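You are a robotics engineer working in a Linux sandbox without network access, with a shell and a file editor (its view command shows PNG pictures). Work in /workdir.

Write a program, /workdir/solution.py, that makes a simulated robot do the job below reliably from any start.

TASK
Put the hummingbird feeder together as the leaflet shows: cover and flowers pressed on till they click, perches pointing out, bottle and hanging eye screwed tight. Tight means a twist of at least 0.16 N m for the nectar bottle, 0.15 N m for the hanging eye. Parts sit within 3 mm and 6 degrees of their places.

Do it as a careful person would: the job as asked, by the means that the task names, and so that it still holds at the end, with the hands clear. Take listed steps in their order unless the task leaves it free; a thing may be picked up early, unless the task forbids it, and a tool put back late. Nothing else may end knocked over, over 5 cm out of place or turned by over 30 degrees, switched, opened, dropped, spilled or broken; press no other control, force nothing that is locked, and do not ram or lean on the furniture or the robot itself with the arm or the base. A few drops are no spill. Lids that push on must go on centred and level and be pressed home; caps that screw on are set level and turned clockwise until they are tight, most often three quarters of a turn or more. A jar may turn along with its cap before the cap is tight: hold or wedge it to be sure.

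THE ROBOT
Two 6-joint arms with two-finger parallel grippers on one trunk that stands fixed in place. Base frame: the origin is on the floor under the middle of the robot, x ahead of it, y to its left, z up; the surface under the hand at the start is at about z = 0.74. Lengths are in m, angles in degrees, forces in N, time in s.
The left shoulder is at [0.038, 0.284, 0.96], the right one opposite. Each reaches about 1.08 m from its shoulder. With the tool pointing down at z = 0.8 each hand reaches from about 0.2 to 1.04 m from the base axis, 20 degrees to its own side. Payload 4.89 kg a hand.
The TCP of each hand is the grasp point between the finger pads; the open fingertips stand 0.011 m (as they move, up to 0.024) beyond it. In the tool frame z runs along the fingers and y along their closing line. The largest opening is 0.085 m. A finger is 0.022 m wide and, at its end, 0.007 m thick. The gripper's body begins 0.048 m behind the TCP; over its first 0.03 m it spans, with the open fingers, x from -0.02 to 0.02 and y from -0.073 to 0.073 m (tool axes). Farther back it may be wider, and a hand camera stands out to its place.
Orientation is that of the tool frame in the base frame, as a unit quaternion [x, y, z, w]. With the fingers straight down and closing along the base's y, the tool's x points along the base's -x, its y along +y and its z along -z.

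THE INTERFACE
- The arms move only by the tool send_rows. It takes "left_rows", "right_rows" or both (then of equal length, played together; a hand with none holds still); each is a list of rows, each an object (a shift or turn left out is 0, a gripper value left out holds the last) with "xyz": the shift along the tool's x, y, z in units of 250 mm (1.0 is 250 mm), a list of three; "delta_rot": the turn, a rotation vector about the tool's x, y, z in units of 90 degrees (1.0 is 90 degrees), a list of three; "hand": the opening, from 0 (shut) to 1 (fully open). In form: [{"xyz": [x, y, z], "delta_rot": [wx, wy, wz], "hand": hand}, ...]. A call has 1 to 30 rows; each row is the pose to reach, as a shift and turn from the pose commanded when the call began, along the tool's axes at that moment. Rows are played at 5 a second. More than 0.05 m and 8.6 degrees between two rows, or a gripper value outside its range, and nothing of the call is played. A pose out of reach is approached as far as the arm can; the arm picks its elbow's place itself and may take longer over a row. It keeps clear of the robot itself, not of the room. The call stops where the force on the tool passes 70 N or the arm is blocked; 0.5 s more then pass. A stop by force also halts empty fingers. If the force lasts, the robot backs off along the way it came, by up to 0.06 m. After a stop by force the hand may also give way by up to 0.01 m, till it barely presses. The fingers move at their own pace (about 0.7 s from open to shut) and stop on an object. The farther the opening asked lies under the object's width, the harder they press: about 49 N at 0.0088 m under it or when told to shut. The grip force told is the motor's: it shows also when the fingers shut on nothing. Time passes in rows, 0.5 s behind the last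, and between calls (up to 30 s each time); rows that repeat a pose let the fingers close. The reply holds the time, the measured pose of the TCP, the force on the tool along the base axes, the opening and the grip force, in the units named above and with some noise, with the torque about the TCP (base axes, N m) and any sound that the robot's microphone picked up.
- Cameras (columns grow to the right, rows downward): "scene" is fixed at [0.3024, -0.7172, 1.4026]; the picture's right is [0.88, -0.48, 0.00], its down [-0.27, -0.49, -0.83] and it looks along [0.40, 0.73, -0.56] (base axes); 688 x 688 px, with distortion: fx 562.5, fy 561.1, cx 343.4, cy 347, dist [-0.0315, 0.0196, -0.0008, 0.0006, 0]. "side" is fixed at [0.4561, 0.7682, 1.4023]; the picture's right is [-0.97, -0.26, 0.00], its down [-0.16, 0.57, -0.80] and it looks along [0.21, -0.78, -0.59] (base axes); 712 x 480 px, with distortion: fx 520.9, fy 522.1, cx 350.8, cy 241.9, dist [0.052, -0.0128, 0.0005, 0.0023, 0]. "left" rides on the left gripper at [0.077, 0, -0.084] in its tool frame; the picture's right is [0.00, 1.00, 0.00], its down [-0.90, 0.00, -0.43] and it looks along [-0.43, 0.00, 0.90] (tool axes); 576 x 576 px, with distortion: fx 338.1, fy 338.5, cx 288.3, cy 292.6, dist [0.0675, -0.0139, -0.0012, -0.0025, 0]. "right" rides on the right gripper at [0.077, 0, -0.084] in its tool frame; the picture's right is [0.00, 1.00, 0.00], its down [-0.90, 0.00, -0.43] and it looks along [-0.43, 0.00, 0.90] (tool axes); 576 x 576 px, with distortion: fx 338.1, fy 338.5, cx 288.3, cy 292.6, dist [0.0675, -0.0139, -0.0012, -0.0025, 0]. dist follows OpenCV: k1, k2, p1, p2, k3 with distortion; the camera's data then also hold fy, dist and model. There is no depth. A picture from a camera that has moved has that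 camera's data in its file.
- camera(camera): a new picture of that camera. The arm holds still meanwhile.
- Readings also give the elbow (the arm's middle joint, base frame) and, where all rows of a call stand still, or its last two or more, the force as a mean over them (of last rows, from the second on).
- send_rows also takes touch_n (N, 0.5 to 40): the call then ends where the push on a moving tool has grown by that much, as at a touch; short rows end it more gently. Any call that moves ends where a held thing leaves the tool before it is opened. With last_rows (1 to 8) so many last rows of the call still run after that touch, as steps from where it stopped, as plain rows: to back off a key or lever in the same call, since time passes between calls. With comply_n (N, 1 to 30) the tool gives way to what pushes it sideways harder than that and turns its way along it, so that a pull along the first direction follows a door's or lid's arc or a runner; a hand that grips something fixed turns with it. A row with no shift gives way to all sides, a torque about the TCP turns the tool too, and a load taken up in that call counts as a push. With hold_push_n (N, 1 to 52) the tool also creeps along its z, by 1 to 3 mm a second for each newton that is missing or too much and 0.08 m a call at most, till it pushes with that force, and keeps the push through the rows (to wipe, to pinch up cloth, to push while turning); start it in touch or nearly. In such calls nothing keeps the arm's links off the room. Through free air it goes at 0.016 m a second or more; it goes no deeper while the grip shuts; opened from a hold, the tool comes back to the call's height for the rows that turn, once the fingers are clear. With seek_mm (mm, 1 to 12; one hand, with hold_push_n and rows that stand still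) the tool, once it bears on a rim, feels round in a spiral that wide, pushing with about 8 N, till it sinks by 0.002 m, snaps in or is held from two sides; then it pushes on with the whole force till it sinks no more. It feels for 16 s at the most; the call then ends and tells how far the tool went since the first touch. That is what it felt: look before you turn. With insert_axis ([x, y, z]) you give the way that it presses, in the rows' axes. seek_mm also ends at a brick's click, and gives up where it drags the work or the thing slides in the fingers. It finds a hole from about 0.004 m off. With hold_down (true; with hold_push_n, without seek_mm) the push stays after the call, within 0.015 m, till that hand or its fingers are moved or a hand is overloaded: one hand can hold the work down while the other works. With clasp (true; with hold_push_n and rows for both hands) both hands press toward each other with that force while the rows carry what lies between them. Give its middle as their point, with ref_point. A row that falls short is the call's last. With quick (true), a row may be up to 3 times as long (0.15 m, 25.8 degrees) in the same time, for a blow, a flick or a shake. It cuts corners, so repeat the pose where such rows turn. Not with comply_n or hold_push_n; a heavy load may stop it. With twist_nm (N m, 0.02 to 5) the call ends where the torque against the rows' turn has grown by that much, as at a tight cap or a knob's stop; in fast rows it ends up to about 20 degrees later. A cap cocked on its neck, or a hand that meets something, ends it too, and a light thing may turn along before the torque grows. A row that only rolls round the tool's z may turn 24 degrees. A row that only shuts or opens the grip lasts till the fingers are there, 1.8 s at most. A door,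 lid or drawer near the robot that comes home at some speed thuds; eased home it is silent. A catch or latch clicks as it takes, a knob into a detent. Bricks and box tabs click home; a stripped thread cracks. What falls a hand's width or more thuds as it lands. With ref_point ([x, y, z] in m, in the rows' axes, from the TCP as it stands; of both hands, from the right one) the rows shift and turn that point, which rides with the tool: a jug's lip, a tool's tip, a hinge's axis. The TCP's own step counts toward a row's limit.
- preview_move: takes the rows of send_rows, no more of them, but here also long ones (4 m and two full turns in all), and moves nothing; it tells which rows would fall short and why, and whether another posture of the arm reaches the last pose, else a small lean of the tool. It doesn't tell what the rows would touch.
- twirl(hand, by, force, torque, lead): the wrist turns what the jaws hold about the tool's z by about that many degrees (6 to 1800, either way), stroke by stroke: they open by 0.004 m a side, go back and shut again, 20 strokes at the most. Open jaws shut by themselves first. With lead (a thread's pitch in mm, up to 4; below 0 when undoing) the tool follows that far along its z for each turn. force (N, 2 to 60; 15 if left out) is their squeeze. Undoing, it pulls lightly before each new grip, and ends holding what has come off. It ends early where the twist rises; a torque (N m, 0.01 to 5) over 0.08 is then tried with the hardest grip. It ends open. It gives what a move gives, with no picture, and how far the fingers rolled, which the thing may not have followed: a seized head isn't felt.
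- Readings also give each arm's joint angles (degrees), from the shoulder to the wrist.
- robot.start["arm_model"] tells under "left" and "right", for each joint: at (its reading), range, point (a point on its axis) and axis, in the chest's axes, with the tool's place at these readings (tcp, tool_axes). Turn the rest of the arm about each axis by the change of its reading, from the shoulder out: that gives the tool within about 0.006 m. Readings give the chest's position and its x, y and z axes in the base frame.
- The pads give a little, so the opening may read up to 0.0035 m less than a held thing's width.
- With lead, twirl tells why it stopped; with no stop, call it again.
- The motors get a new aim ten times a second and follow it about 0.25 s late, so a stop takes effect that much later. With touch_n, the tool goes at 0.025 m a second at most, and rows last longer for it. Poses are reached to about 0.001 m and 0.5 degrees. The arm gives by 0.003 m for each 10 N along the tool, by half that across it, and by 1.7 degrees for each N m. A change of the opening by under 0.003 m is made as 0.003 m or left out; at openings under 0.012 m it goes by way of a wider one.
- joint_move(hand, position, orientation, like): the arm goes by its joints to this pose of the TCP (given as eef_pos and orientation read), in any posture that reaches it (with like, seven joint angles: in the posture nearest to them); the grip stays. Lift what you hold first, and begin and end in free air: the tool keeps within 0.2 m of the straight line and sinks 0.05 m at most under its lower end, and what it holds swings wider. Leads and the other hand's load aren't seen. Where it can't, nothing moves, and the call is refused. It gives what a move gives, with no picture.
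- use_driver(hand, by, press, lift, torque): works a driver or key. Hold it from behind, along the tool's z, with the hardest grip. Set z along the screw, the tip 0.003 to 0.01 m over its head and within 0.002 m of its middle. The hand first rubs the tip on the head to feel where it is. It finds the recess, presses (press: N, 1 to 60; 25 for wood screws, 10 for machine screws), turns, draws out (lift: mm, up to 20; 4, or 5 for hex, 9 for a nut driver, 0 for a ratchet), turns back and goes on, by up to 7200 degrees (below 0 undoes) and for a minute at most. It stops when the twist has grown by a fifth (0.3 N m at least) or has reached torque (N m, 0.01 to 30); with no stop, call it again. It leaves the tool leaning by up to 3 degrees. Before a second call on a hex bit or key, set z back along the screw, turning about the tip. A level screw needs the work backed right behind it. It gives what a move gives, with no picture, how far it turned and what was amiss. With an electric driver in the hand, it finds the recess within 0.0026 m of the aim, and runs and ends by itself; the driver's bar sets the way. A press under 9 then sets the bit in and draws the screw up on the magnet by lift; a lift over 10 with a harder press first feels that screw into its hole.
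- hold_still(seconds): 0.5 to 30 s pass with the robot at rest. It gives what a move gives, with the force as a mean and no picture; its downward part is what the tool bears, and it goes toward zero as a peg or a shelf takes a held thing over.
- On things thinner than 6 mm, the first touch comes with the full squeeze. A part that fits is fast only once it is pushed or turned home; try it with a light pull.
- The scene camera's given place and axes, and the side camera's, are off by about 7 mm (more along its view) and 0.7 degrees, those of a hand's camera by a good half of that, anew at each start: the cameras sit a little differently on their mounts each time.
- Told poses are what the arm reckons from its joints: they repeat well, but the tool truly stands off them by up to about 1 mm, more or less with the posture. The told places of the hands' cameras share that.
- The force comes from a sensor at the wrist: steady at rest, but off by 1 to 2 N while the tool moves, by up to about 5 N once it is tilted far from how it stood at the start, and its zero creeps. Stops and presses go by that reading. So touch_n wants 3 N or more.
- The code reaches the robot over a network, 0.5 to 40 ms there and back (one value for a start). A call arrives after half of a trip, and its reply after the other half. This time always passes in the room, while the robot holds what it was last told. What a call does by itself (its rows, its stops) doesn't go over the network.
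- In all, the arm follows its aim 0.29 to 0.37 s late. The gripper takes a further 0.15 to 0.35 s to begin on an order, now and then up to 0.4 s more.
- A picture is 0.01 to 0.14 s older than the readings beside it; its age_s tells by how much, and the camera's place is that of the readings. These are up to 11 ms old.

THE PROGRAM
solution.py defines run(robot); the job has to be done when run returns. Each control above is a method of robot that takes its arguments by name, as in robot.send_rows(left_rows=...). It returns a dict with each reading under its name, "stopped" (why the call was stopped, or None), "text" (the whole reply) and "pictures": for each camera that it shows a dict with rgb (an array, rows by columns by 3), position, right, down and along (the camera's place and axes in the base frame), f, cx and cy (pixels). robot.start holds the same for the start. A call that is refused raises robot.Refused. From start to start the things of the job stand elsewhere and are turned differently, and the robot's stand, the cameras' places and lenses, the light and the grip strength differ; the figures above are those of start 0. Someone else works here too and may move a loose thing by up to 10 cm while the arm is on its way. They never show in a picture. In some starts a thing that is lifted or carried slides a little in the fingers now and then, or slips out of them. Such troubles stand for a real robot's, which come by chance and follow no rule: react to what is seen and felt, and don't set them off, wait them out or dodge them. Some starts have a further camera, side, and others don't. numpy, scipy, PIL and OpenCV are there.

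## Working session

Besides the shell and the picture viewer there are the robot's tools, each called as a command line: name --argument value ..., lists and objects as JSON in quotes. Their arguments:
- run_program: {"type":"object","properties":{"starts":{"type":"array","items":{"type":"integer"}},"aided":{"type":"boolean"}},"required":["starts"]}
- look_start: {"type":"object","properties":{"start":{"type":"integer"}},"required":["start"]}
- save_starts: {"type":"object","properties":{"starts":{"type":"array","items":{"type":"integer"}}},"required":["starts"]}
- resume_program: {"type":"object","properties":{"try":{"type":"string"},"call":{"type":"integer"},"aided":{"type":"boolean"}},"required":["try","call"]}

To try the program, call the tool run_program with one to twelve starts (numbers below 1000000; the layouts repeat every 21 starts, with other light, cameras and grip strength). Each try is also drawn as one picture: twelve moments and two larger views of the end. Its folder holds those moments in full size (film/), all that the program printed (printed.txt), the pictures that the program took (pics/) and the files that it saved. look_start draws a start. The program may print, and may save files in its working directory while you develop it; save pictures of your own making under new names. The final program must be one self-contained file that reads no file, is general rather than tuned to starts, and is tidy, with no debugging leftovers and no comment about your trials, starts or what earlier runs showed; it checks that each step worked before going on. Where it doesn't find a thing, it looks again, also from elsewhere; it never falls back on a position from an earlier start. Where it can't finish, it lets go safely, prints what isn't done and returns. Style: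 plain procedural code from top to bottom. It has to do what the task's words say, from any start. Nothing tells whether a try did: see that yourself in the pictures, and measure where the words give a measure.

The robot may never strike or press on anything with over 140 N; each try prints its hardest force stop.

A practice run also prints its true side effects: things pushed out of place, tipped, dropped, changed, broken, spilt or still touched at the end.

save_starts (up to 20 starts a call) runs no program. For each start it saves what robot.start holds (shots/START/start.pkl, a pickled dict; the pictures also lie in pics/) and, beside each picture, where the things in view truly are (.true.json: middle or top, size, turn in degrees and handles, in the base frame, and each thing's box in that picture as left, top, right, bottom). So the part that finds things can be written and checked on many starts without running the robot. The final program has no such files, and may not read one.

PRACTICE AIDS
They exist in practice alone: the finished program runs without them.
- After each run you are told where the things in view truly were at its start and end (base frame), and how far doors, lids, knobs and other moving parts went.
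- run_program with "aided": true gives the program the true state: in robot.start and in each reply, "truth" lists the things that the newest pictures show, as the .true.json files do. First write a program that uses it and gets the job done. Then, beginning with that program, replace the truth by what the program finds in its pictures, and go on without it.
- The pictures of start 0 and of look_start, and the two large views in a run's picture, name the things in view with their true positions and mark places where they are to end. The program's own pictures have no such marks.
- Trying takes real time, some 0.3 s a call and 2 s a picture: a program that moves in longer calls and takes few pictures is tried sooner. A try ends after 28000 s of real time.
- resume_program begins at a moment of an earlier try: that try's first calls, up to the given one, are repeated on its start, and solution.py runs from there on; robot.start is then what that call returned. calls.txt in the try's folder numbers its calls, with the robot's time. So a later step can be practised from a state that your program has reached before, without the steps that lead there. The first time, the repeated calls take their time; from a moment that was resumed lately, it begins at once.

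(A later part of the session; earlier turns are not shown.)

```bash
cd /workdir && sed -n 420,830p solution.py
```

```text
        mask = mask.astype(np.uint8)
        if colour in ("pink", "wood"):
            mask = cv2.morphologyEx(cv2.medianBlur(mask, 5), cv2.MORPH_OPEN, np.ones((5, 5), np.uint8))
            mask = 1 - grown(~grown(mask, 6), 6).astype(np.uint8)
        borders = cv2.findContours(mask, cv2.RETR_EXTERNAL, cv2.CHAIN_APPROX_NONE)[0]
        masks[colour] = cv2.drawContours(mask, borders, -1, 1, cv2.FILLED) > 0
    masks["pink"] &= ~masks["red"]
    view = {"hand": hand, "camera": camera_pose(picture), "tool": tool, "focal": focal, "centre": centre,
            "rgb": rgb, "masks": masks}
    tip, half = fingertip(opening), opening / 2
    pad = box(-12, 12, half - 0.5, half + 9, tip - 40, tip + 1)
    pads = paint(outlines(view, [pad, pad * (1, -1, 1)], tool), rgb.shape[:2])
    dark = (smooth.max(2) < 75) & (np.ptp(smooth, axis=2) < 14)
    view["hidden"] = grown(dark | pads, 1)
    covered = view["hidden"].copy()
    view["edges"] = {}
    for colour, mask in masks.items():
        view["edges"][colour] = find_edges(rgb, mask, covered)
        covered |= mask
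    view["covered"] = covered
    return view


def camera_pose(picture):
    pose = shift(*1000 * np.array(picture["position"]))
    pose[:3, :3] = Rotation.from_matrix(np.array([picture["right"], picture["down"], picture["along"]]).T).as_matrix()
    return pose


def look(hand):
    picture = world["robot"].camera(camera=hand)["pictures"][hand]
    return read_picture(hand, picture, tool_of(hand), opening_of(hand))


def find_edges(rgb, mask, covered):
    """Points on a mask's border, to a fraction of a pixel, with their outward directions."""
    borders = cv2.findContours(mask.astype(np.uint8), cv2.RETR_EXTERNAL, cv2.CHAIN_APPROX_NONE)[0]
    points = np.vstack([np.zeros((0, 2), int)] + [border[::2, 0] for border in borders if len(border) > 20])
    soft = cv2.GaussianBlur(mask.astype(np.float32), (0, 0), 1.5)
    normals = -np.stack([cv2.Sobel(soft, cv2.CV_32F, *order)[points[:, 1], points[:, 0]]
                         for order in ((1, 0), (0, 1))], 1)
    normals /= norm(normals, axis=1, keepdims=True) + 1e-9
    probes = points[:, None] + np.arange(-2, 3.1, 0.5)[:, None] * normals[:, None]
    colours = np.stack([map_coordinates(rgb[..., k], probes[..., ::-1].T, order=1, mode="nearest").T
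                        for k in range(3)], 2)
    contrast = colours[:, :1] - colours[:, -1:]
    share = ((colours - colours[:, -1:]) * contrast).sum(2) / ((contrast ** 2).sum(2) + 1e-6)
    points = points + (np.clip(share, 0, 1).sum(1, keepdims=True) / 2 - 2.25) * normals
    column, row = np.clip(np.round(probes[:, -1]).astype(int), 0, len(mask) - 1).T
    keep = (points.min(1) > 4) & (points.max(1) < len(mask) - 5) & ~(mask | covered)[row, column]
    return points[keep], normals[keep]


def camera_of(view):
    return view["camera"] @ world["mount error"][view["hand"]]


def project(view, points):
    local = placed(inv(camera_of(view)), points)
    return view["centre"] + view["focal"] * local[..., :2] / np.maximum(local[..., 2:], 20)


def on_level(view, pixel, height):
    """The point at a height that a pixel shows."""
    camera = camera_of(view)
    ray = camera[:3, :3] @ np.r_[(pixel - view["centre"]) / view["focal"], 1]
    return camera[:3, 3] + ray * (height - camera[2, 3]) / min(ray[2], -1e-3)


def outlines(view, pieces, pose):
    return [cv2.convexHull(project(view, placed(pose, piece)).astype(np.float32))[:, 0] for piece in pieces]


def paint(polygons, size, corner=(0, 0), scale=1.0):
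    """The pixels whose middles lie within any of the convex polygons."""
    fine = np.zeros((3 * size[0], 3 * size[1]), np.uint8)
    for polygon in polygons:
        cv2.fillConvexPoly(fine, np.round(((polygon - corner) * scale * 3 + 1) * 16).astype(np.int32), 1, shift=4)
    return fine[1::3, 1::3] > 0


def grown(mask, radius):
    return cv2.dilate(mask.astype(np.uint8), cv2.getStructuringElement(cv2.MORPH_ELLIPSE, (2 * radius + 1,) * 2)) > 0


def stencil(view, kind, pose, scale=1.0):
    """A thing's silhouette and a band round it, with the picture's pixel at their corner."""
    polygons = outlines(view, SHAPES[kind][COLOUR[kind]], pose)
    low, high = np.vstack(polygons).min(0), np.vstack(polygons).max(0)
    band = int(np.clip(round(0.07 * (high - low).max() * scale), 2, 6))
    corner = np.floor(low - (band + 1) / scale)
    size = np.ceil((high - corner) * scale).astype(int)[::-1] + band + 2
    inside = paint(polygons, size, corner, scale)
    return inside, grown(inside, band) & ~inside, corner


def cut_out(image, corner, size, scale=1.0, border=0.0):
    if scale < 1:
        image = cv2.blur(image.astype(np.float32), (int(0.5 / scale) * 2 + 1,) * 2)
    mapping = np.array([[scale, 0, -scale * corner[0]], [0, scale, -scale * corner[1]]])
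    return cv2.warpAffine(image.astype(np.float32), mapping, (int(size[1]), int(size[0])), borderValue=border)


def in_sight(view, kind, pose):
    local = placed(inv(camera_of(view)), middle_of(kind, pose))
    return 40 < local[2] and norm(local) < 560 and np.abs(local[:2]).max() < 0.85 * local[2]


def same_place(thing, kind, pose):
    distance = norm(middle_of(thing["kind"], thing["pose"]) - middle_of(kind, pose))
    return COLOUR[thing["kind"]] == COLOUR[kind] and distance < 16


def silhouettes(view, listed, colour=None):
    """The outlines of the listed things, or of what they have of one colour."""
    return [polygon for thing in listed if placed(inv(camera_of(view)), thing["pose"][:3, 3])[2] > 60
            for own, pieces in SHAPES[thing["kind"]].items() if colour in (None, own)
            for polygon in outlines(view, pieces, thing["pose"])]


def apart_from_others(views, thing):
    """The views without the edges that other things of the same colour make."""
    colour, others, kept = COLOUR[thing["kind"]], [other for other in things if other is not thing], []
    for view in views:
        points, normals = view["edges"][colour]
        theirs = grown(paint(silhouettes(view, others, colour), view["hidden"].shape), 3)
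        taken = theirs[tuple(points.T[::-1].astype(int))]
        kept.append(view | {"edges": view["edges"] | {colour: (points[~taken], normals[~taken])}})
    return kept


def likeness(views, kind, pose):
    """How well the pictures show a thing at a pose (1 at best), and in how many it would be seen.

    What others of its colour fill doesn't count, nor what higher things or unknown ones may hide.
    """
    scores, weights, middle = [0.0], [1e-6], middle_of(kind, pose)
    others = [thing for thing in things
              if norm((thing["pose"][:3, 3] - middle)[:2]) < 220 and not same_place(thing, kind, pose)]
    higher = [thing for thing in others if middle_of(thing["kind"], thing["pose"])[2] > middle[2]]
    for view in views:
        if in_sight(view, kind, pose):
            inside, band, corner = stencil(view, kind, pose)
            own, hidden, covered = (cut_out(mask, corner, inside.shape, border=border) > 0 for mask, border in
                                    ((view["masks"][COLOUR[kind]], 0), (view["hidden"], 1), (view["covered"], 1)))
            taken = paint(silhouettes(view, others, COLOUR[kind]) + silhouettes(view, higher), inside.shape, corner)
            clear = ~grown(taken, 2) & (own | ~hidden)
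            shown = clear & (own | ~covered | paint(silhouettes(view, others), inside.shape, corner))
            if shown[inside].mean() > (0.15 if kind == "base" else 0.3) and (band & clear).any():
                scores.append(own[inside & shown].mean() - own[band & clear].mean())
                weights.append(shown[inside].mean())
    return np.average(scores, weights=weights), sum(weights)


def outline_gaps(view, colour, pieces, pose, gate):
    """For the edges near a shape's outline: their distance from it, its normal and its point in space."""
    corners = [placed(pose, piece) for piece in pieces]
    pixels = [project(view, piece) for piece in corners]
    edges, normals = view["edges"][colour]
    near = ((edges > np.vstack(pixels).min(0) - gate) & (edges < np.vstack(pixels).max(0) + gate)).all(1)
    edges, normals = edges[near], normals[near]
    gaps, across, points = np.full(len(edges), np.inf), np.zeros((len(edges), 2)), np.zeros((len(edges), 3))
    for corner, pixel in zip(corners, pixels):
        starts = cv2.convexHull(pixel.astype(np.float32), returnPoints=False)[:, 0]
        ends = np.roll(starts, -1)
        sides = pixel[ends] - pixel[starts]
        lengths = norm(sides, axis=1) + 1e-9
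        out = sides[:, ::-1] * (1, -1) / lengths[:, None]
        heights = np.where(lengths > 1e-3, edges @ out.T - (out * pixel[starts]).sum(1), -np.inf)
        nearer = heights.max(1) < gaps
        k = heights.argmax(1)[nearer]
        share = np.clip(((edges[nearer] - pixel[starts[k]]) * sides[k]).sum(1) / lengths[k] ** 2, 0, 1)[:, None]
        gaps[nearer], across[nearer] = heights.max(1)[nearer], out[k]
        points[nearer] = (1 - share) * corner[starts[k]] + share * corner[ends[k]]
    keep = (np.abs(gaps) < gate) & ((across * normals).sum(1) > 0.5)
    return gaps[keep], across[keep], points[keep]


def fit(views, kind, pose, spread, axes=np.eye(3), pivot=None, calibrate=False):
    """Moves a shape till its outlines lie on the pictures' edges.

    spread tells how far it may be off along the axes and about them, through its middle or a pivot.
    The outlines may also swell a little, as blur makes them, and a flower may spin on its stem.
    With calibrate, the camera's place on its mount is found as well.
    """
    views = [view for view in views if in_sight(view, kind, pose)]
    firmness = 1 / np.r_[spread, 0.5, 30 if kind == "flower" else 0.001, [4] * 3, [0.5] * 3][:14 if calibrate else 8]
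    total = np.zeros(len(firmness))
    for gate in (30, 30, 20) * calibrate + (14, 14, 10, 7, 5, 3, 3, 2, 2):
        middle = middle_of(kind, pose) if pivot is None else pivot
        rows, wanted = [np.diag(firmness)], [-firmness * total]
        for view in views:
            camera = camera_of(view)
            for colour in SHAPES[kind].keys() & view["edges"].keys():
                gaps, across, points = outline_gaps(view, colour, SHAPES[kind][colour], pose, gate)
                local = placed(inv(camera), points)
                pull = np.c_[across, -(across * local[:, :2]).sum(1) / local[:, 2]] * view["focal"] / local[:, 2:]
                force = pull @ camera[:3, :3].T
                slopes = np.c_[force @ axes, np.radians(np.cross(points - middle, force)) @ axes, np.ones(len(gaps)),
                               np.radians(np.cross(points - pose[:3, 3], force)) @ pose[:3, 2],
                               -pull, -np.radians(np.cross(local, pull))][:, :len(total)]
                weights = (1 - (gaps / gate) ** 2) / max(1.0, gate / 3) * (0.3 if colour == "pink" else 1.0)
                rows.append(slopes * weights[:, None])
                wanted.append((gaps - total[6]) * weights)
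        step = np.linalg.lstsq(np.vstack(rows), np.concatenate(wanted), rcond=None)[0]
        total += step
        pose = shift(*axes @ step[:3]) @ about(middle, turn(*axes @ step[3:6])) @ pose @ turn(z=step[7])
        if calibrate:
            hand = views[0]["hand"]
            world["mount error"][hand] = world["mount error"][hand] @ shift(*step[8:11]) @ turn(*step[11:])
    return pose


FLAT = (30, 30, 0.001, 0.001, 0.001, 30)  # the spread of a thing that lies flat on its support
LEANING = (30, 30, 6, 12, 12, 30)          # and of one that may lean on another


def lying(kind, down, yaw, point, level):
    """The pose of a thing that lies on a level with its middle over a point."""
    pose = turn(z=yaw) @ turn_onto(down, -UP)
    middle = middle_of(kind, pose)
    return shift(point[0] - middle[0], point[1] - middle[1], level - placed(pose, SKIN[kind])[:, 2].min()) @ pose


def aligned(views, pose, yaws):
    """The base's pose after the turn at which its sockets and the parts on it fall best on their colours."""
    marks = [("red", points) for points in around(box(68, 75, -5, 5, 22, 30), 4)]
    marks += [(COLOUR[thing["kind"]], placed(thing["seat"], SKIN[thing["kind"]][::5]))
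              for thing in mounted("flower") + mounted("perch")]
    poses, match = np.array([pose @ turn(z=yaw) for yaw in yaws]), -0.001 * np.abs(yaws)
    for view in views:
        for colour, points in marks:
            pixels = project(view, points @ poses[:, :3, :3].transpose(0, 2, 1) + pose[:3, 3])
            match += map_coordinates(view["masks"][colour].astype(float), pixels.T[::-1], order=0).mean(0) / len(views)
    return poses[match.argmax()]


def settle(views, kind, pose):
    """Fits a thing as lying flat or, where several pictures show that clearly better, as leaning."""
    pose = fit(views, kind, pose, FLAT)
    if kind == "base":
        pose = fit(views, kind, aligned(views, pose, np.arange(-44, 45, 2)), FLAT)
    if kind == "bottle":  # its outline is much the same end for end
        reverse = fit(views, kind, about(middle_of(kind, pose), turn(z=180)) @ pose, FLAT)
        if likeness(views, kind, reverse)[0] > likeness(views, kind, pose)[0] + 0.04:
            pose = reverse
    score, seen = likeness(views, kind, pose)
    if seen > 1.2 and score < 0.85 and kind != "base":
        leaning = fit(views, kind, pose, LEANING)
        height = placed(leaning, SKIN[kind])[:, 2].min() - TABLE
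        leaning = fit(views, kind, shift(z=max(-height, 0)) @ leaning, FLAT)
        better = likeness(views, kind, leaning)[0]
        if better > score + 0.05 and (height > 5 or angle_between(leaning[2, :3], pose[2, :3]) > 5):
            return leaning, better - 0.04
    return pose, score


def guesses(view, kind, blob, fresh, level):
    """For each way to lie and each turn, the place in a blob where a thing's silhouette matches best."""
    spot = np.array([blob[0] + blob[2] / 2, blob[1] + blob[3] / 2])
    span = np.ptp(SKIN[kind], axis=0).max() * view["focal"] / norm(on_level(view, spot, level) - camera_of(view)[:3, 3])
    if fresh[blob[1]:blob[1] + blob[3], blob[0]:blob[0] + blob[2]].sum() < 0.04 * span ** 2:
        return []
    scale = min(1.0, 48 / span)
    corner, size = blob[:2] - span, np.ceil((blob[[3, 2]] + 2 * span) * scale)
    own = cut_out(fresh, corner, size, scale)
    signs = own - (1 - cut_out(view["covered"], corner, size, scale, border=1.0))
    found = []
    for down, period in LIES[kind]:
        for yaw in range(0, period, 15):
            height = middle_of(kind, lying(kind, down, 0, (0, 0), level))[2]
            pose = lying(kind, down, yaw, on_level(view, spot, height), level)
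            inside, band, origin = stencil(view, kind, pose, scale)
            if (np.array(inside.shape) <= size).all():
                match = (cv2.matchTemplate(signs, inside.astype(np.float32), cv2.TM_CCORR) / inside.sum()
                         - cv2.matchTemplate(own, band.astype(np.float32), cv2.TM_CCORR) / band.sum())
                _, score, _, best = cv2.minMaxLoc(match)
                point = on_level(view, spot + corner + np.array(best) / scale - origin, height)
                found.append((score, kind, lying(kind, down, yaw, point, level)))
    return found


def on_table(point):
    return 470 < point[0] < 1100 and abs(point[1]) < 600


def identify(view, views, colour, blob, fresh):
    """The thing that explains a blob of colour best in all the pictures, or None."""
    point = on_level(view, blob[:2] + blob[2:4] / 2, TABLE + 12)
    if not on_table(point) or norm(point - camera_of(view)[:3, 3]) > 520:
        return None
    kinds = [kind for kind in world["kinds"] if COLOUR[kind] == colour]
    found = [guess for kind in kinds for guess in guesses(view, kind, blob, fresh, TABLE)]
    if any(norm((point - base["pose"][:3, 3])[:2]) < 90 for base in loose("base")):
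        found += [guess for kind in kinds if kind in ("flower", "perch", "eye")
                  for guess in guesses(view, kind, blob, fresh, TABLE + 31)]
    tried, best = [], {"score": 0.7 if colour == "red" else 0.55}
    found.sort(key=lambda guess: -guess[0])
    for score, kind, pose in found:
        before = [at for other, at in tried if other == kind]
        alike = [at for at in before if norm(pose[2] - at[2]) < 0.1]
        if score > max(0.1, found[0][0] - 0.4) and (
                not alike or len(before) < 4 and all(norm(turn_of(inv(at) @ pose)) > 35 for at in alike)):
            tried.append((kind, pose))
            pose, score = settle(views, kind, fit([view], kind, pose, FLAT))
            # Things mostly stand upright, and a basin fills nearly all of a cover's outline.
            score += 0.1 * (kind == "basin") - 0.03 * (pose[2, 2] < 0.999)
            # At the back it takes two pictures to tell a part from its drawing on the leaflet.
            if score > best["score"] and likeness(views, kind, pose)[1] > (1.2 if pose[0, 3] > 990 else 0.55):
                if kind == "base":
                    pose = aligned(views, pose, np.arange(-180, 180, 90))
                best = {"kind": kind, "pose": pose, "score": score, "studied": False}
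    return best if "kind" in best else None


def unexplained(view, colour):
    """The pixels of a colour that belong to no known thing."""
    return view["masks"][colour] & ~grown(paint(silhouettes(view, things, colour), view["hidden"].shape), 3)


def take_stock(views, colours=("red", "green", "yellow", "pink", "wood")):
    """Updates the list of things: follows those that moved a little, drops those that are gone, adds new ones."""
    for thing in [thing for kind in world["kinds"] for thing in loose(kind)]:
        score, seen = likeness(views, thing["kind"], thing["pose"])
        if seen > 0.55 and score < 0.75:
            forget(thing)
            pose, score = settle(views, thing["kind"], thing["pose"])
            if score > 0.35:
                things.append(thing)
                set_pose(thing, pose if score > 0.55 else thing["pose"])
    for colour in colours:
        blobs = [(view, blob) for view in views
                 for blob in cv2.connectedComponentsWithStats(unexplained(view, colour).astype(np.uint8))[2][1:]
                 if blob[4] > 60]
        blobs.sort(key=lambda pair: norm(pair[1][:2] + pair[1][2:4] / 2 - pair[0]["centre"] * (1, 0.75)))
        for view, blob in blobs:
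            while True:
                thing = identify(view, views, colour, blob, unexplained(view, colour))
                if thing is None or not add(thing):
                    break


def add(thing):
    """Lists a newly seen thing, unless it is one that is listed there already."""
    if any(same_place(other, thing["kind"], thing["pose"]) for other in things):
        return False
    if thing["kind"] == "base":
        for other in loose("base") + [other for kind in SEATS for other in loose(kind)
                                      if norm(other["pose"][:2, 3] - thing["pose"][:2, 3]) < 80]:
            forget(other)
    things.append(thing)
    set_pose(thing, thing["pose"])
    return True


def facing(hand, orientation, point, distance, spot=(0, -0.23)):
    """The pose, turned like orientation and high enough, whose camera has a point at a spot of its picture."""
    ray = orientation[:3, :3] @ world["mount"][:3, :3] @ np.r_[spot, 1] / norm(np.r_[spot, 1])
    pose = shift(*point - ray * distance - placed(orientation, world["mount"][:3, 3])) @ orientation
    return shift(*ray * shortfall(hand, pose) / min(ray[2], -0.5)) @ pose


def look_at(hand, point, distance, yaw=0, spot=(0, -0.23), preferred=()):
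    """Takes a picture of a point, with the tool turned as preferred or leaning outward as far as reach demands.

    Gives a list of views, which is empty if the hand didn't get there.
    """
    leaning = [turn(*lean * np.cross(outward(hand, point), UP)) @ turn(z=yaw) @ DOWN for lean in range(0, 51, 10)]
    for orientation in [*preferred, *leaning]:
        pose = facing(hand, orientation, point, distance, spot)
        if arm_angles(hand, pose) is not None:
            return [look(hand)] if travel(hand, pose, None if hand in held else WIDE) else []
    return []


def survey(yaw=0):
    """Pictures of the whole work top, by each hand for its own side."""
    return [view for hand in HANDS for x, y in ((620, 340), (900, 340), (900, 110), (620, 110))
            for view in look_at(hand, np.array([x, y * SIDE[hand], TABLE]), 370, yaw)]


def look_round(point):
    """Looks at a place from three sides."""
    hand = next(iter(held), "left" if point[1] > 0 else "right")
    known, spot = list(things), (0, -0.23 if held else 0)
    take_stock([view for yaw in (-100, 0, 100) for view in look_at(hand, point, 250, yaw, spot)])
    for thing in things:
        thing["studied"] |= all(thing is not other for other in known)


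def left_on_thread(thing):
    """Whether a part that screws on, lost over the feeder, is seen standing on its thread. It is listed there."""
    kind, bases = thing["kind"], loose("base")
    if kind not in THREADS or not bases or norm((bases[0]["pose"] - thing["pose"])[:2, 3]) > 60:
        return False
    seat = thing["pose"] = bases[0]["pose"] @ SEATS[kind][0] @ shift(z=ENTRY[kind][1])
    thing.pop("grip", None)
    thing.setdefault("turned", 0.0)
    things.append(thing)
    views = [view for yaw in (-45, 45) for view in look_at("left", middle_of(kind, seat), 250, yaw, (0, 0))]
    pose = max((seat @ turn(z=yaw) for yaw in range(0, 180, 15)), key=lambda pose: likeness(views, kind, pose)[0])
    thing["pose"] = fit(views, kind, pose, (10, 10, 3, 0.001, 0.001, 30))
    return likeness(views, kind, thing["pose"])[0] > (0.25 if kind == "bottle" else 0.55)


def look_again(thing):
    """Drops what is known of a thing and looks for it where it was."""
    point = np.r_[middle_of(thing["kind"], thing["pose"])[:2], TABLE + 10]
    forget(thing)
    if not left_on_thread(thing):
        forget(thing)
```

```bash
cd /workdir && sed -n 830,1220p solution.py
```

```text
        forget(thing)
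        look_round(point)


def find(kind, count=1):
    """The loose things of a kind, after looking all over the table again if too few are known."""
    for yaw in (0, 50, -50):
        if len(loose(kind)) < count:
            take_stock(survey(yaw))
    if not loose(kind):
        raise RuntimeError(f"no {kind} is to be seen")
    return loose(kind)


def follow(thing, views):
    """Measures a thing afresh. If it isn't there as it was, looks for it close by and tells so."""
    pose, score = settle(apart_from_others(views, thing), thing["kind"], thing["pose"])
    if score > (0.6 if thing["kind"] == "bottle" else 0.72):
        set_pose(thing, pose)
        return True
    look_again(thing)
    return False


def calibrate(hand):
    """Finds how a hand's camera sits on its mount, from pictures of one large part from near and far and all sides."""
    near = (500, 100 * SIDE[hand])
    shots = ((-135, 170, (0, -0.3)), (-90, 310, (-0.1, -0.4)), (-45, 170, (0.25, -0.3)),
             (45, 170, (0, -0.3)), (90, 310, (0.1, -0.4)), (135, 170, (-0.25, -0.3)))
    for _ in range(4):
        thing = min(loose("basin") + loose("cover") or find("basin"),
                    key=lambda thing: norm(thing["pose"][:2, 3] - near) - 100 * (thing["kind"] == "basin"))
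        kind, point = thing["kind"], middle_of(thing["kind"], thing["pose"])
        views = [view for yaw, distance, spot in shots for view in look_at(hand, point, distance, yaw, spot)]
        forget(thing)
        before = world["mount error"][hand]
        pose = fit(views, kind, lying(kind, -UP, turn_of(thing["pose"])[2], point, TABLE), FLAT, calibrate=True)
        scores = [likeness([view], kind, pose)[0] for view in views]
        if len(scores) > 3 and np.median(scores) > 0.85 and min(scores) > 0.6:
            add(thing | {"pose": pose})
            return
        world["mount error"][hand] = before
        take_stock(views[-2:], ["red"])
    raise RuntimeError(f"the {hand} camera's pictures don't agree")


# ---------------------------------------------------------------- choosing grips and places

def leaning_pinch(width, height, past, lean):
    """The tool's pose whose pads lie on the z axis and reach down to a height."""
    side = -1 if lean < 0 else 1
    corner = shift(side * ((11 + past) * min(abs(lean), 90) / 90 - 11), 0, height)
    return corner @ turn(y=-lean) @ shift(x=11 * side) @ DOWN @ shift(z=-fingertip(width))


def pinches(kind):
    """Tool poses in a part's own frame that pinch it, each with its width and whether it holds a low end."""
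    found = [(turn(z=yaw) @ shift(y=radius) @ leaning_pinch(width, height, past, lean), width, False, abs(lean))
             for width, height, past, radius, yaws, leans in PINCHES[kind] for lean in leans for yaw in yaws]
    found += [(end @ turn(z=yaw) @ leaning_pinch(width, -height, past, lean), width, True, abs(lean))
              for width, height, past, end, yaws, leans in LOW_PINCHES.get(kind, []) for lean in leans for yaw in yaws]
    return [dict(zip(("pose", "width", "low", "lean"), pinch)) for pinch in found]


def rough_pinches(thing):
    """Pinches from above that hold a thing as it lies, well enough to carry it to a better place."""
    kind, found = thing["kind"], []
    points, middle = placed(thing["pose"], SKIN[kind]), middle_of(kind, thing["pose"])
    floor = max(points[:, 2].min() + 2, points[:, 2].max() - 40)
    heading = max(thing["pose"][:2, 0], thing["pose"][:2, 2], key=norm)
    for yaw in np.degrees(np.arctan2(heading[1], heading[0])) + ALL_ROUND:
        for lean in LEANS + (-55, 55):
            for offset in range(-36, 37, 9):
                frame = shift(*middle[:2], floor + 11 * abs(np.sin(np.radians(lean)))) @ turn(z=yaw) @ shift(x=offset)
                frame = frame @ turn(y=lean) @ DOWN
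                local = placed(inv(frame), points)
                local = local[(np.abs(local[:, 0]) < 13) & (local[:, 2] < 2)]
                if len(local) and 3 < np.ptp(local[:, 1]) < WIDE - 16:
                    low, high = local[:, 1].min(), local[:, 1].max()
                    spots = np.array([local[np.abs(local[:, 1] - side) < 0.7].mean(0) for side in (low, high)])
                    skew = angle_between(spots[1] - spots[0], (0, 1, 0))
                    if skew < 15 and np.abs(spots[:, 0]).max() < 8 and spots[:, 2].max() < -2:
                        pose = inv(thing["pose"]) @ frame @ shift(0, (low + high) / 2, -fingertip(high - low))
                        awkward = 30 + skew + abs(offset) / 2
                        found.append({"pose": pose, "width": high - low, "low": False, "lean": awkward})
    return found


def backed(tool, height):
    """The tool drawn back along its fingers till it is so much higher."""
    return tool @ shift(z=height / min(tool[2, 2], -0.5))


def posture(hand, tool):
    """The cost of a leaning tool, a rolled wrist, a camera that looks flatly and a pose that has failed before."""
    roll = angle_between(-tool[:3, 0], outward(hand, tool[:3, 3]))
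    sight = angle_between(tool[:3, :3] @ (-77, 0, 170), -UP)
    failures = sum(norm(pose[:3, 3] - tool[:3, 3]) < 30 and pose[:3, 0] @ tool[:3, 0] > 0.6
                   for pose in world["in vain"])
    return angle_between(tool[:3, 2], -UP) + 0.04 * roll + 0.5 * max(0.0, sight - 35) + 30 * failures


def obstacles(but):
    return [placed(thing["pose"], SKIN[thing["kind"]]) for thing in things if thing is not but]


def strain(hand, tool, start, width, opening, clouds):
    """What it costs to come to a pose from a start: little room and a stretched arm. Infinite if it can't be done."""
    corners = placed(tool, np.vstack([hand_points(width), hand_points(opening)]))
    if corners[:, 2].min() < TABLE + 0.8:
        return np.inf
    # The leaflet leans back somewhere behind the parts.
    cost = max(0.0, (corners[:, 0] - 0.45 * (corners[:, 2] - TABLE)).max() - max(980, tool[0, 3] + 12))
    boxes = np.vstack([hand_boxes(opening), hand_boxes(width)[:1]])
    way = between(tool, start, 18.0)
    for points in clouds:
        points = points[norm(points - tool[:3, 3], axis=1) < 230]
        if len(points):
            gap = min(hand_gap(pose, boxes, points) for pose in [tool] + way)
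            if gap < 1.2:
                return np.inf
            cost += 3 * max(0.0, 9 - gap)
    points = np.vstack(clouds + [np.zeros((1, 3))])
    for pose in (shift(z=25) @ tool, tool, start):
        angles = arm_angles(hand, pose)
        if angles is None:
            return np.inf
        joints = np.vstack([arm_pose(hand, angles)[1][2:], placed(pose, 150 * -UP)])
        links = np.vstack([np.linspace(a, b, 7) for a, b in zip(joints, joints[1:])])
        if links[:, 2].min() < TABLE + 75 or cKDTree(links).query(points, distance_upper_bound=72)[0].min() < 72:
            return np.inf
        cost += 0.4 * max(0.0, 35 - angles[2])
    top, angles = overhead(hand, start)
    if angles is None or any(hand_gap(pose, boxes, points) < 8 for pose in between(start, top, 30.0)):
        return np.inf
    return cost


def plan_place(hand, thing, grip, width, goals):
    """The cost and the number of the goal at which a part, so gripped, is best put down."""
    clouds = obstacles(thing)
    tools = [goal @ inv(grip) for goal in goals]
    best = (np.inf, None)
    for bound, k in sorted((posture(hand, tool), k) for k, tool in enumerate(tools)):
        if bound > min(best[0] - 12, 85):
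            break
        cost = bound + strain(hand, tools[k], shift(z=45) @ tools[k], width, width + 8, clouds)
        if cost < best[0] and not bumps(thing, goals[k]):
            best = (cost, k)
    return best


def bumps(thing, pose):
    """Whether a part, lowered to a pose, would meet a loose thing other than the basin."""
    own = placed(pose, SKIN[thing["kind"]])
    others = np.vstack([placed(other["pose"], SKIN[other["kind"]]) for other in things if other is not thing
                        and "seat" not in other and other["kind"] not in ("basin", "base")] + [np.zeros((1, 3))])
    others = others[others[:, 2] > own[:, 2].min() - 5]
    return len(others) > 0 and cKDTree(own[:, :2]).query(others[:, :2], distance_upper_bound=5)[0].min() < 5


def plan_meeting(giver, thing, giving, width):
    """The taker's pinch and the part's pose at which the hands meet in a V, low over a free spot, or None."""
    taker, options = OTHER[giver], []
    own = placed(giving, np.vstack([hand_points(width, 5), hand_points(width + 12, 5)]))
    for pinch in pinches(thing["kind"]):
        spread = angle_between(giving[:3, 2], pinch["pose"][:3, 2])
        if not pinch["low"] and 55 < spread < 170:
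            alike = abs(giving[:3, 1] @ pinch["pose"][:3, 1])
            options.append((pinch["lean"] + 25 * alike + 0.3 * abs(spread - 90), pinch))
    spots, clouds, tries = (free_spot(thing, 130), (640, 0)), obstacles(thing), 0
    for _, pinch in sorted(options, key=lambda option: option[0]):
        taking = pinch["pose"]
        boxes = np.vstack([hand_boxes(pinch["width"]), hand_boxes(pinch["width"] + 18)])
        if tries == 8 or min(hand_gap(taking @ shift(z=-back), boxes, own) for back in (0, 15, 30)) < 3:
            continue
        tries += 1
        across, down = giving[:3, 2] - taking[:3, 2], giving[:3, 2] + taking[:3, 2]
        frame = np.eye(4)
        frame[1, :3], frame[2, :3] = -SIDE[giver] * across / norm(across), -down / norm(down)
        frame[0, :3] = np.cross(frame[1, :3], frame[2, :3])
        for spot, lift, pitch in product(spots, (15, 90), (0, -25, 20)):
            pose = shift(*spot, TABLE) @ turn(y=pitch) @ frame @ shift(*-(giving[:3, 3] + taking[:3, 3]) / 2)
            pose = shift(z=lift + max(shortfall(giver, pose @ giving), shortfall(taker, pose @ taking))) @ pose
            if all(strain(hand, pose @ tool, pose @ tool @ shift(z=-100), width, width + 18, clouds) < 20
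                   for hand, tool in ((giver, giving), (taker, taking))):
                return pinch, pose
    return None


def plan_pick(choice, hands, goals, near=None):
    """The best thing to pick up, with hand, pinch and opening, or None. Poses like near are preferred.

    The pinch lets the thing be put at one of the goals; with no goals, it only has to hold.
    """
    kind, options = choice[0]["kind"], []
    for thing in choice:
        for pinch in pinches(kind) + ([] if goals else rough_pinches(thing)):
            tool = thing["pose"] @ pinch["pose"]
            if tool[2, 2] < -0.5:
                extra = 50 if pinch["low"] else pinch["lean"]
                extra += 0 if near is None else 0.1 * norm(turn_of(inv(near) @ tool))
                options += [(posture(hand, tool) + extra, hand, thing, pinch, tool) for hand in hands]
    clouds = {id(thing): obstacles(thing) for thing in choice}
    least, best, failed = np.inf, None, []
    for bound, hand, thing, pinch, tool in sorted(options, key=lambda option: option[0]):
        if bound > least - 2:
            break
        width, own = pinch["width"], placed(thing["pose"], SKIN[kind])
        if failed.count((hand, pinch["lean"])) > 1 or arm_angles(hand, tool) is None:
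            continue
        if hand_gap(tool, hand_boxes(width + 8)[1:], own) < 1:
            continue
        start, others = backed(tool, 68), clouds[id(thing)]
        cost, play = min((bound + 16 - play + strain(hand, tool, start, width, width + play, others), play)
                         for play in (16, 9))
        if cost < least - 2:
            if not goals or (plan_meeting(hand, thing, pinch["pose"], width) if pinch["low"] else
                             plan_place(hand, thing, inv(pinch["pose"]), width, goals)[1] is not None):
                least, best = cost, (hand, thing, pinch, width + play)
            elif pinch["low"]:
                failed.append((hand, pinch["lean"]))
    return best


def free_spot(thing, wanted):
    """The place within easy reach of both arms that has most room round it, up to the room wanted."""
    spots = np.array([(x, y) for x in range(560, 781, 10) for y in range(-200, 201, 10)] + [thing["pose"][:2, 3]])
    room = np.full(len(spots), float(wanted))
    for other in things:
        if other is not thing:
            gaps = cKDTree(placed(other["pose"], SKIN[other["kind"]])[:, :2]).query(spots)[0]
            room = np.minimum(room, gaps - (25 if other["kind"] in ("bottle", "moat", "eye") else 0))
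    worth = room - 0.08 * norm(spots - (640, 0), axis=1)
    worth[-1] += 8 if 560 < spots[-1, 0] < 780 and abs(spots[-1, 1]) < 200 else -np.inf
    return spots[worth.argmax()]


# ---------------------------------------------------------------- picking and placing

def take(hand, thing, width):
    """Shuts the fingers on a thing, gently on the thin moat, and tells whether they hold it."""
    opening = set_fingers(hand, width - 5 if thing["kind"] == "moat" else 0)
    if not max(width - 4, 0.8) < opening < width + 3.5:
        return False
    thing["grip"], thing["width"] = inv(tool_of(hand)) @ thing["pose"], opening
    held[hand], world["slipped"] = thing, False
    return True


def release(hand, play=8):
    set_fingers(hand, held[hand]["width"] + play)
    del held.pop(hand)["grip"]


def still_held(hand):
    """Whether the hand holds its part. One that has slipped out is looked for."""
    if hand in held and (world["slipped"] or opening_of(hand) < max(held[hand]["width"] - 3.5, 0.8)):
        thing = held.pop(hand)
        print(f"The {thing['kind']} has slipped out of the hand.")
        move(hand, shift(z=shortfall(hand, tool_of(hand))) @ tool_of(hand))
        look_again(thing)
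    return hand in held


def measure_grip(hand, views, slack=0.05, slide=4.0):
    """Measures how a part sits in the fingers. It may be off by slack, and have slid and swung between the pads."""
    thing, tool = held[hand], tool_of(hand)
    sideways = np.cross(tool[:3, 1], UP) / norm(np.cross(tool[:3, 1], UP))
    axes = np.c_[sideways, tool[:3, 1], np.cross(sideways, tool[:3, 1])]
    pivot = placed(tool, (fingertip(thing["width"]) - 6) * UP)
    spread = (slack, 0.3 + slack, slide, 0.1 + slack, 1.5, 1 + slack)
    pose = fit(apart_from_others(views, thing), thing["kind"], thing["pose"], spread, axes, pivot)
    if likeness(views, thing["kind"], pose)[0] > likeness(views, thing["kind"], thing["pose"])[0] - 0.15:
        thing["pose"], thing["grip"] = pose, inv(tool) @ pose


def close_in(plan, goals):
    """Brings the open hand over the thing of a plan and looks again. Gives the plan for how it lies now, or None."""
    for _ in range(4):
        hand, thing, pinch, opening = plan
        aimed = thing["pose"] @ pinch["pose"]
        if not travel(hand, backed(aimed, 68), opening):
            return None
        if "turned" in thing:
            return plan
        views = [look(hand)]
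        if not follow(thing, views):
            return None
        take_stock(views)
        plan = plan_pick([thing], [hand], goals, aimed)
        if plan is None:
            return None
        tool = thing["pose"] @ plan[2]["pose"]
        if norm(tool[:3, 3] - aimed[:3, 3]) < 20 and norm(turn_of(inv(aimed) @ tool)) < 25:
            return plan
    return None


def grasp(hand, thing, pinch, opening):
    """Lowers the open fingers round a thing, takes it and lifts it, unless it stands on its thread.

    If that fails, looks for it again and tells so.
    """
    tool = thing["pose"] @ pinch["pose"]
    send(hand, between(tool_of(hand), backed(tool, 62)) + [backed(tool, z) for z in (45, 32, 32)], opening)
    move(hand, tool, step=4.0, touch_n=8)
    if norm(tool_of(hand)[:3, 3] - tool[:3, 3]) > 3 or not take(hand, thing, pinch["width"]):
        set_fingers(hand, opening)
        move(hand, backed(tool, 68))
        look_again(thing)
        return False
    thing["lay"] = -thing["pose"][2, :3]
    if "turned" not in thing:
        move(hand, shift(z=25) @ tool, step=10.0)
    return True


def pick(kind, goals, count=1):
    """Picks up a loose part so that it can be put at one of the goals. Gives the hand that holds it, or None.

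    A part that lies too far off or too awkwardly for that is carried to a free spot instead.
    """
    for thing in find(kind, count):
        if kind in ("flower", "perch") and thing["pose"][2, 2] < 0.999 and not thing["studied"]:
            look_again(thing)
    choice = find(kind)
    plan = plan_pick(choice, HANDS, goals)
    if plan is None:
        goals, world["in vain"] = [], []
        plan = plan_pick(choice, HANDS, goals)
    if plan is None:
        for thing in choice:
            look_again(thing)
        return None
    aimed = plan[1]["pose"] @ plan[2]["pose"]
    plan = close_in(plan, goals)
    if plan is None or not grasp(*plan):
        world["in vain"].append(aimed)
        return None
    hand, _, pinch, _ = plan
    if not goals:
        put_down(hand)
    if not still_held(hand):
        return None
    return hand_over(hand) if pinch["low"] else hand


def hand_over(giver):
    """Passes a part to the other hand, which takes it by its top. Gives that hand, or None."""
    taker, thing = OTHER[giver], held[giver]
    for _ in range(3):
        meeting = plan_meeting(giver, thing, inv(thing["grip"]), thing["width"])
        if meeting is None:
            break
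        pinch, pose = meeting
        opening = pinch["width"] + 18
        travel(giver, pose @ inv(thing["grip"]))
        if not still_held(giver):
            return None
        travel(taker, thing["pose"] @ pinch["pose"] @ shift(z=-100), opening, alone=False)
        move(taker, thing["pose"] @ pinch["pose"] @ shift(z=-60))
        measure_grip(giver, [look(taker), look(giver)], 2)
        tool = thing["pose"] @ pinch["pose"]
        move(taker, tool @ shift(z=-45))
        arrived = move(taker, tool, step=5.0, touch_n=8)
        if arrived and opening_of(giver) > thing["width"] - 3.5:
            del held[giver]
            grip, width = thing["grip"], thing["width"]
            if take(taker, thing, pinch["width"]):
                set_fingers(giver, width + 12)
                move(giver, tool_of(giver) @ shift(z=-80), step=20.0)
                if not still_held(taker):
                    return None
                measure_grip(taker, [look(taker)], 1)
                return taker
            held[giver], thing["grip"] = thing, grip
            set_fingers(taker, opening)
        move(taker, tool @ shift(z=-80))
        if not still_held(giver):
            return None
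    put_down(giver)
    return None


def lower(hand, goal, step, past=4.0):
    """Lowers the held part till it touches or is so far past the goal. Gives its height over the goal."""
    thing = held[hand]
    way = goal[:3, 3] - thing["pose"][:3, 3]
    end = shift(*way) @ tool_of(hand)
    send(hand, [shift(z=z) @ end for z in np.arange(-way[2] - 2, -past, -step)], touch_n=4)
```

```bash
cd /workdir && sed -n 1220,1580p solution.py
```

```text
    send(hand, [shift(z=z) @ end for z in np.arange(-way[2] - 2, -past, -step)], touch_n=4)
    return thing["pose"][2, 3] - goal[2, 3]


def leave(hand):
    """Lets go and lifts the open hand off."""
    release(hand)
    move(hand, shift(z=45) @ tool_of(hand), step=15.0)


def put_down(hand, goals=None):
    """Sets the held part down at one of the goals, or on a free spot, as it lay before or upright."""
    thing = held[hand]
    if goals is None:
        spot = free_spot(thing, 110)
        goals = [lying(thing["kind"], down, yaw, spot, TABLE) for down in (thing["lay"], -UP) for yaw in ALL_ROUND]
    k = plan_place(hand, thing, thing["grip"], thing["width"], goals)[1]
    goal = goals[k or 0]
    if not travel(hand, shift(z=15) @ goal @ inv(thing["grip"])):
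        goal = shift(z=TABLE - placed(thing["pose"], SKIN[thing["kind"]])[:, 2].min()) @ thing["pose"]
    if still_held(hand):
        lower(hand, goal, 2.0)
        leave(hand)
        thing["pose"], thing["studied"] = goal, False


def foundation():
    """The basin, with its cover once that is on."""
    return find("base" if "base" in world["kinds"] else "basin")[-1]


def open_seats(kind):
    """The seats that are still empty, with every turn that the part may have in them."""
    seats = [seat for seat in SEATS[kind]
             if all(norm(seat[:3, 3] - thing["seat"][:3, 3]) > 5 for thing in mounted(kind))]
    yaws = {"perch": [0], "cover": [0, 90, 180, 270]}.get(kind, ALL_ROUND)
    return [seat @ turn(z=yaw) for seat in seats for yaw in yaws]


def insert(hand):
    """Lowers the held part into its seat, aiming a little aside if it meets the rim. Gives the seat, or None.

    The camera sees the eye only edge-on and can't tell how far it hangs out of the fingers. That is
    felt first, on the top of the stud and well beside the hole. The bottle can rock between the pads
    and would wedge in the neck's mouth: on the rim, it feels round for the way in.
    """
    thing = held[hand]
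    kind = thing["kind"]
    rim, free = ENTRY[kind]
    entered = rim - 0.55 * (rim - free)
    seats, slide = open_seats(kind), 4.0
    pace = 2.0 if kind in ("cover", "bottle") else 1.2
    beside = [(0, 3.7)] if kind == "eye" else []
    nudges = beside + [(0, 0), (0, 0), (1, 0), (-1, 0), (0, 1), (0, -1),
                       (2, 0), (-2, 0), (1, 1), (-1, -1), (1, -1), (-1, 1)]
    for _ in range(len(nudges)):
        base = foundation()
        k = plan_place(hand, thing, thing["grip"], thing["width"], [base["pose"] @ seat for seat in seats])[1]
        if k is None:
            return None
        seat, tool = seats[k], base["pose"] @ seats[k] @ inv(thing["grip"])
        distance, spot = 170 + 0.9 * seat[2, 3], (0, -0.25 if kind in ("flower", "perch") else -0.45)
        views = look_at(hand, base["pose"][:3, 3] + 30 * UP, distance, 0, spot, [shift(*-tool[:3, 3]) @ tool])
        if not still_held(hand) or not views:
            return None
        measure_grip(hand, views, 1 if kind == "bottle" else 0.05, slide)
        if not follow(base, views):
            world["in vain"].append(tool)
            if not still_held(hand) or not loose(base["kind"]):
                return None
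            continue
        nudge = nudges.pop(0)
        goal = shift(*pace * (nudge[0] * np.cross(tool[:3, 1], UP) + nudge[1] * tool[:3, 1])) @ base["pose"] @ seat
        if travel(hand, shift(z=rim + 9) @ goal @ inv(thing["grip"])):
            # The thin moat isn't pushed onto its seat: it slides down the last bit by itself.
            height = lower(hand, goal, 1.2, -1.5 if kind == "moat" else 4.0)
            if kind == "bottle" and abs(height - rim) <= rim - entered:
                send(hand, [tool_of(hand)] * 5, hold_push_n=8, seek_mm=5)
                height = thing["pose"][2, 3] - goal[2, 3]
            if nudge in beside or beside and height > rim + 1:
                thing["grip"] = inv(tool_of(hand)) @ shift(z=np.clip(rim - height, -9, 6)) @ thing["pose"]
                slide = 0.05
            elif height < entered:
                return seat if still_held(hand) else None
        move(hand, shift(z=20) @ tool_of(hand), step=10.0)
        if not still_held(hand):
            return None
    return None


# ---------------------------------------------------------------- pressing and screwing

def press(hand, tool, opening):
    """Presses with the fingertips till there is a click or the push is firm. Tells whether they got to the pose."""
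    if not travel(hand, shift(z=22) @ tool, opening):
        return False
    rest = load_on(hand)
    send(hand, [shift(z=z) @ tool for z in np.arange(20, -4, -2.0)], touch_n=5)
    depth = 0.0
    while not world["clicked"] and (load_on(hand) - rest)[0] < 50 and tool_of(hand)[2, 3] > tool[2, 3] - 3:
        depth += 4
        if not send(hand, [shift(z=-4) @ tool_of(hand)] * 2) or depth > 34:
            break
    home = abs(tool_of(hand)[2, 3] - tool[2, 3]) < 3 and (world["clicked"] or (load_on(hand) - rest)[0] > 48)
    move(hand, shift(z=depth / 2 + 40) @ tool_of(hand), step=15.0)
    return home


def press_home(nearest, kind, pose):
    """Presses the cover or a flower on, with the nearest hand that reaches. Tells whether it is home."""
    opening, height = (46, 12) if kind == "cover" else (0, 22.3)
    tools = [pose @ shift(z=height + fingertip(opening)) @ turn(z=yaw) @ DOWN for yaw in ALL_ROUND]
    tools.sort(key=lambda tool: norm(turn_of(inv(tool_of(nearest)) @ tool)))
    for hand, tool in product((nearest, OTHER[nearest]), tools):
        if all(arm_angles(hand, shift(z=z) @ tool) is not None for z in (0, 40)):
            return press(hand, tool, opening)
    return False


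def press_again():
    """Where a catch didn't click or has popped open, presses round the cover and on the flowers till it clicks."""
    world["clicked"] = False
    spots = [turn(z=yaw) @ shift(45, 0, 31) for yaw in (45, 225, 135, 315)]
    spots += [seat @ shift(z=22.3) for seat in SEATS["flower"]]
    for spot in spots:
        base = foundation()
        if not world["clicked"] and follow(base, look_at("left", base["pose"][:3, 3] + 30 * UP, 280, 0, (0, 0))):
            tools = [base["pose"] @ spot @ turn(y=lean) @ turn(z=yaw) @ DOWN @ shift(z=-fingertip(0) - 4)
                     for yaw in (90, 270) for lean in (35, 45)]
            clouds = [points[points[:, 2] > TABLE + spot[2, 3] + 2] for points in obstacles(None)]
            options = [(posture(hand, tool) + strain(hand, tool, shift(z=45) @ tool, 0, 0, clouds), hand, tool)
                       for hand, tool in product(HANDS, tools)]
            cost, hand, tool = min(options, key=lambda option: option[0])
            if cost < np.inf:
                press(hand, tool, 0)
    world["unlatched"] = not world["clicked"]


def bear_down(hand, force, rest):
    """Sets the downward push, and takes off any push to the side, which would pry at the cover.

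    The arm is the spring; as it is wound up, it strains outward.
    """
    for _ in range(4):
        excess = np.array(world["reply"][hand + "_contact_force"]) - (rest[0] + force) * UP
        if norm(excess) > 3:
            step = excess / (5, 5, 2.3) + 0.07 * excess[2] * outward(hand, tool_of(hand)[:3, 3])
            send(hand, [shift(*step) @ tool_of(hand)] * 2)


def screw_by(hand, angle, **options):
    """Turns the tool clockwise about the upright."""
    tool = tool_of(hand)
    turns = list(np.linspace(0, angle, int(np.ceil(abs(angle) / 8)) + 1)[1:]) + [angle]
    return send(hand, [about(tool[:3, 3], turn(z=-a)) @ tool for a in turns], **options)


def tighten(hand, rest):
    """Turns on in small steps, under a growing push, till the twist is enough. Gives the twist that was reached."""
    force, twist = 30, 0.0
    for _ in range(32):
        if twist < TIGHT and force < 48 and roll_of(hand) < 165:
            bear_down(hand, force, rest)
            screw_by(hand, 2.5)
            twist = max(twist, (load_on(hand) - rest)[1])
            force += twist > 0.1
    return twist


def regrip(hand):
    """Lets go of the part that is being screwed on, rolls the wrist back and takes it again from straight above.

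    Tells whether it was still there. If not, it is looked for.
    """
    thing = held[hand]
    kind = thing["kind"]
    (width, height), (stroke, clear, _) = PINCHES[kind][0][:2], THREADS[kind]
    release(hand, clear - thing["width"])
    foot = np.r_[thing["pose"][:2, 3], TABLE + SEATS[kind][0][2, 3] + ENTRY[kind][1]]
    thing["pose"] = shift(*foot) @ turn_onto(thing["pose"][:3, 2], UP) @ shift(*-thing["pose"][:3, 3]) @ thing["pose"]
    tool = tool_of(hand)
    level = shift(*foot + (height + fingertip(width)) * UP) @ turn_onto(tool[:3, 2], -UP) @ shift(*-tool[:3, 3]) @ tool
    send(hand, between(tool, level) + [level @ turn(z=-a) for a in np.r_[np.linspace(0, stroke, 11), stroke]])
    if take(hand, thing, width):
        return True
    set_fingers(hand, clear)
    move(hand, shift(z=70) @ tool_of(hand))
    look_again(thing)
    return False


def screw_tight(hand):
    """Screws the held part on, stroke by stroke, and tells whether it is tight.

    The push keeps the feeder from turning along, and the tool gives way to the sides so as not to rock it.
    A part that binds at once sits askew: it is turned back out.
    """
    thing = held[hand]
    kind, turned = thing["kind"], thing.get("turned", 0.0)
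    while turned < THREADS[kind][2]:
        rest, roll = load_on(hand), roll_of(hand)
        angle = np.clip(125 - roll, 8, 230)
        bear_down(hand, 20, rest)
        ran_free = screw_by(hand, angle, hold_push_n=20, comply_n=1, twist_nm=0.08)
        binds = not ran_free or (load_on(hand) - rest)[1] > 0.1 or roll_of(hand) < roll + angle - 8
        twist = tighten(hand, rest) if binds else 0.0
        stroke = roll_of(hand) - roll
        turned = thing["turned"] = turned + stroke
        bear_down(hand, 0, rest)
        if twist > 0.2 and turned < 120:
            screw_by(hand, -turned - 10, hold_push_n=2, comply_n=1)
            break
        if twist > 0.2:
            print(f"The {kind} is tight, with {twist:.2f} N m after {turned / 360:.1f} turns.")
            return True
        if stroke < 4 or roll_of(hand) > 60 and not regrip(hand):
            break
    return False


# ---------------------------------------------------------------- the steps

def seat_likeness(views, thing):
    return likeness(views, thing["kind"], fit(views, thing["kind"], thing["pose"], (1, 1, 0.5, 3, 3, 20)))


def inspect(hand):
    """Looks at the feeder from as many sides as it takes to see all that was pushed on. What is gone is looked for."""
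    views, doubtful = [], mounted("flower") + mounted("perch") + mounted("moat")
    distance, spot = (280, (0, 0)) if mounted("bottle") else (220, (0, -0.23))
    for yaw in (0, 140, -140, 70, -70):
        base = foundation()
        views += look_at(hand, base["pose"][:3, 3] + 30 * UP, distance, yaw, spot)
        if not follow(base, views):
            views = []
        doubtful = [thing for thing in doubtful if seat_likeness(views[-1:], thing)[0] < 0.5]
        if not doubtful:
            return
    for thing in doubtful:
        if seat_likeness(views, thing)[1] > 0.8:
            forget(thing)
    look_round(foundation()["pose"][:3, 3])


def site_basin():
    """Stands the basin where both arms reach it and the perches will have room."""
    for _ in range(6):
        basin = foundation()
        spot = free_spot(basin, 150)
        if norm(spot - basin["pose"][:2, 3]) < 25:
            return
        goals = [shift(*spot, TABLE) @ turn(z=yaw) for yaw in ALL_ROUND]
        hand = pick("basin", goals)
        if hand:
            put_down(hand, goals)
            views = look_at(hand, np.r_[spot, TABLE], 260)
            take_stock(views)
    raise RuntimeError("the basin can't be stood where there is room")


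def turn_basin_frame():
    """The basin is round: its frame is turned so that the perches will point where there is most room."""
    basin = foundation()
    others = cKDTree(np.vstack(obstacles(basin))[:, :2])
    bars = np.vstack([placed(seat, SKIN["perch"]) for seat in SEATS["perch"]])
    basin["pose"] = max((shift(*basin["pose"][:3, 3]) @ turn(z=yaw) for yaw in range(0, 90, 10)),
                        key=lambda pose: others.query(placed(pose, bars)[:, :2])[0].min())


def join_cover(hand, cover):
    """From now on the basin and its cover are one thing, the base, provided that a picture shows them so."""
    base, kinds = foundation(), world["kinds"]
    base["kind"], base["pose"] = "base", cover["pose"] @ inv(SEATS["cover"][0])
    world["kinds"] = kinds - {"basin", "cover"} | {"base"}
    if not follow(base, look_at(hand, base["pose"][:3, 3], 220)) and not loose("base"):
        world["kinds"] = kinds


def mount(kind):
    """One go at fetching a part and fixing it in its seat."""
    if kind == "cover":
        site_basin()
        turn_basin_frame()
    goals = [foundation()["pose"] @ seat for seat in open_seats(kind)]
    hand = pick(kind, goals, missing().count(kind))
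    if hand is None:
        return
    thing, world["clicked"] = held[hand], False
    seat = SEATS[kind][0] if "turned" in thing else insert(hand)
    if seat is None or kind in THREADS and not screw_tight(hand):
        if hand in held:
            put_down(hand)
            look_again(thing)
        return
    leave(hand)
    world["in vain"] = []
    thing["seat"] = seat @ SAG if kind == "perch" else seat
    thing["pose"] = foundation()["pose"] @ thing["seat"]
    if kind in ("cover", "flower"):
        if not any(press_home(hand, kind, thing["pose"]) for _ in range(2)):
            look_again(thing)
            return
        world["unlatched"] |= not world["clicked"]
    if kind == "cover":
        forget(thing)
        join_cover(hand, thing)
    else:
        inspect(hand)


def begin(robot):
    things.clear()
    held.clear()
    chest = shift(*1000 * np.array(robot.start["chest position"]))
    chest[:3, :3] = np.array(robot.start["chest axes"]).T
    world.update({"robot": robot, "reply": robot.start, "chest": chest, "arms": {}, "in vain": [],
                  "clicked": False, "unlatched": False, "slipped": False,
                  "kinds": set(SHAPES) - {"base"}, "mount error": {hand: np.eye(4) for hand in HANDS}})
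    world["mount"] = inv(tool_of("left")) @ camera_pose(robot.start["pictures"]["left"])
    for hand in HANDS:
        model = robot.start["arm_model"][hand]
        arm = {name: np.delete(np.array(model[name], float), 2, axis=0) for name in ("at", "range", "point", "axis")}
        arm["point"] *= 1000
        arm["axis"] /= norm(arm["axis"], axis=1, keepdims=True)
        arm["tool"] = shift(*1000 * np.array(model["tcp"]))
        arm["tool"][:3, :3] = np.array(model["tool_axes"]).T
        world["arms"][hand] = arm


def run(robot):
    begin(robot)
    try:
        views = survey()
        for hand in reversed(HANDS):
            take_stock([view for view in views if view["hand"] == hand], ["red"])
            calibrate(hand)
            things.clear()
        take_stock(views)
        for kind in SEATS:
            find(kind, len(SEATS[kind]))
        site_basin()
        for hand in HANDS:
            calibrate(hand)
        for _ in range(40):
            if missing():
                mount(missing()[0])
                if world["unlatched"] and "base" in world["kinds"]:
                    press_again()
    except (RuntimeError, robot.Refused) as trouble:
        print(f"Stopped: {trouble}.")
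        for hand in list(held):
            put_down(hand)
    if missing():
        print(f"Not mounted: {', '.join(missing())}.")
    if world["unlatched"]:
        print("The cover or a flower isn't clicked on.")
    if not missing() and not world["unlatched"]:
        print("The feeder is put together.")
    for hand in HANDS:
        park(hand)
```

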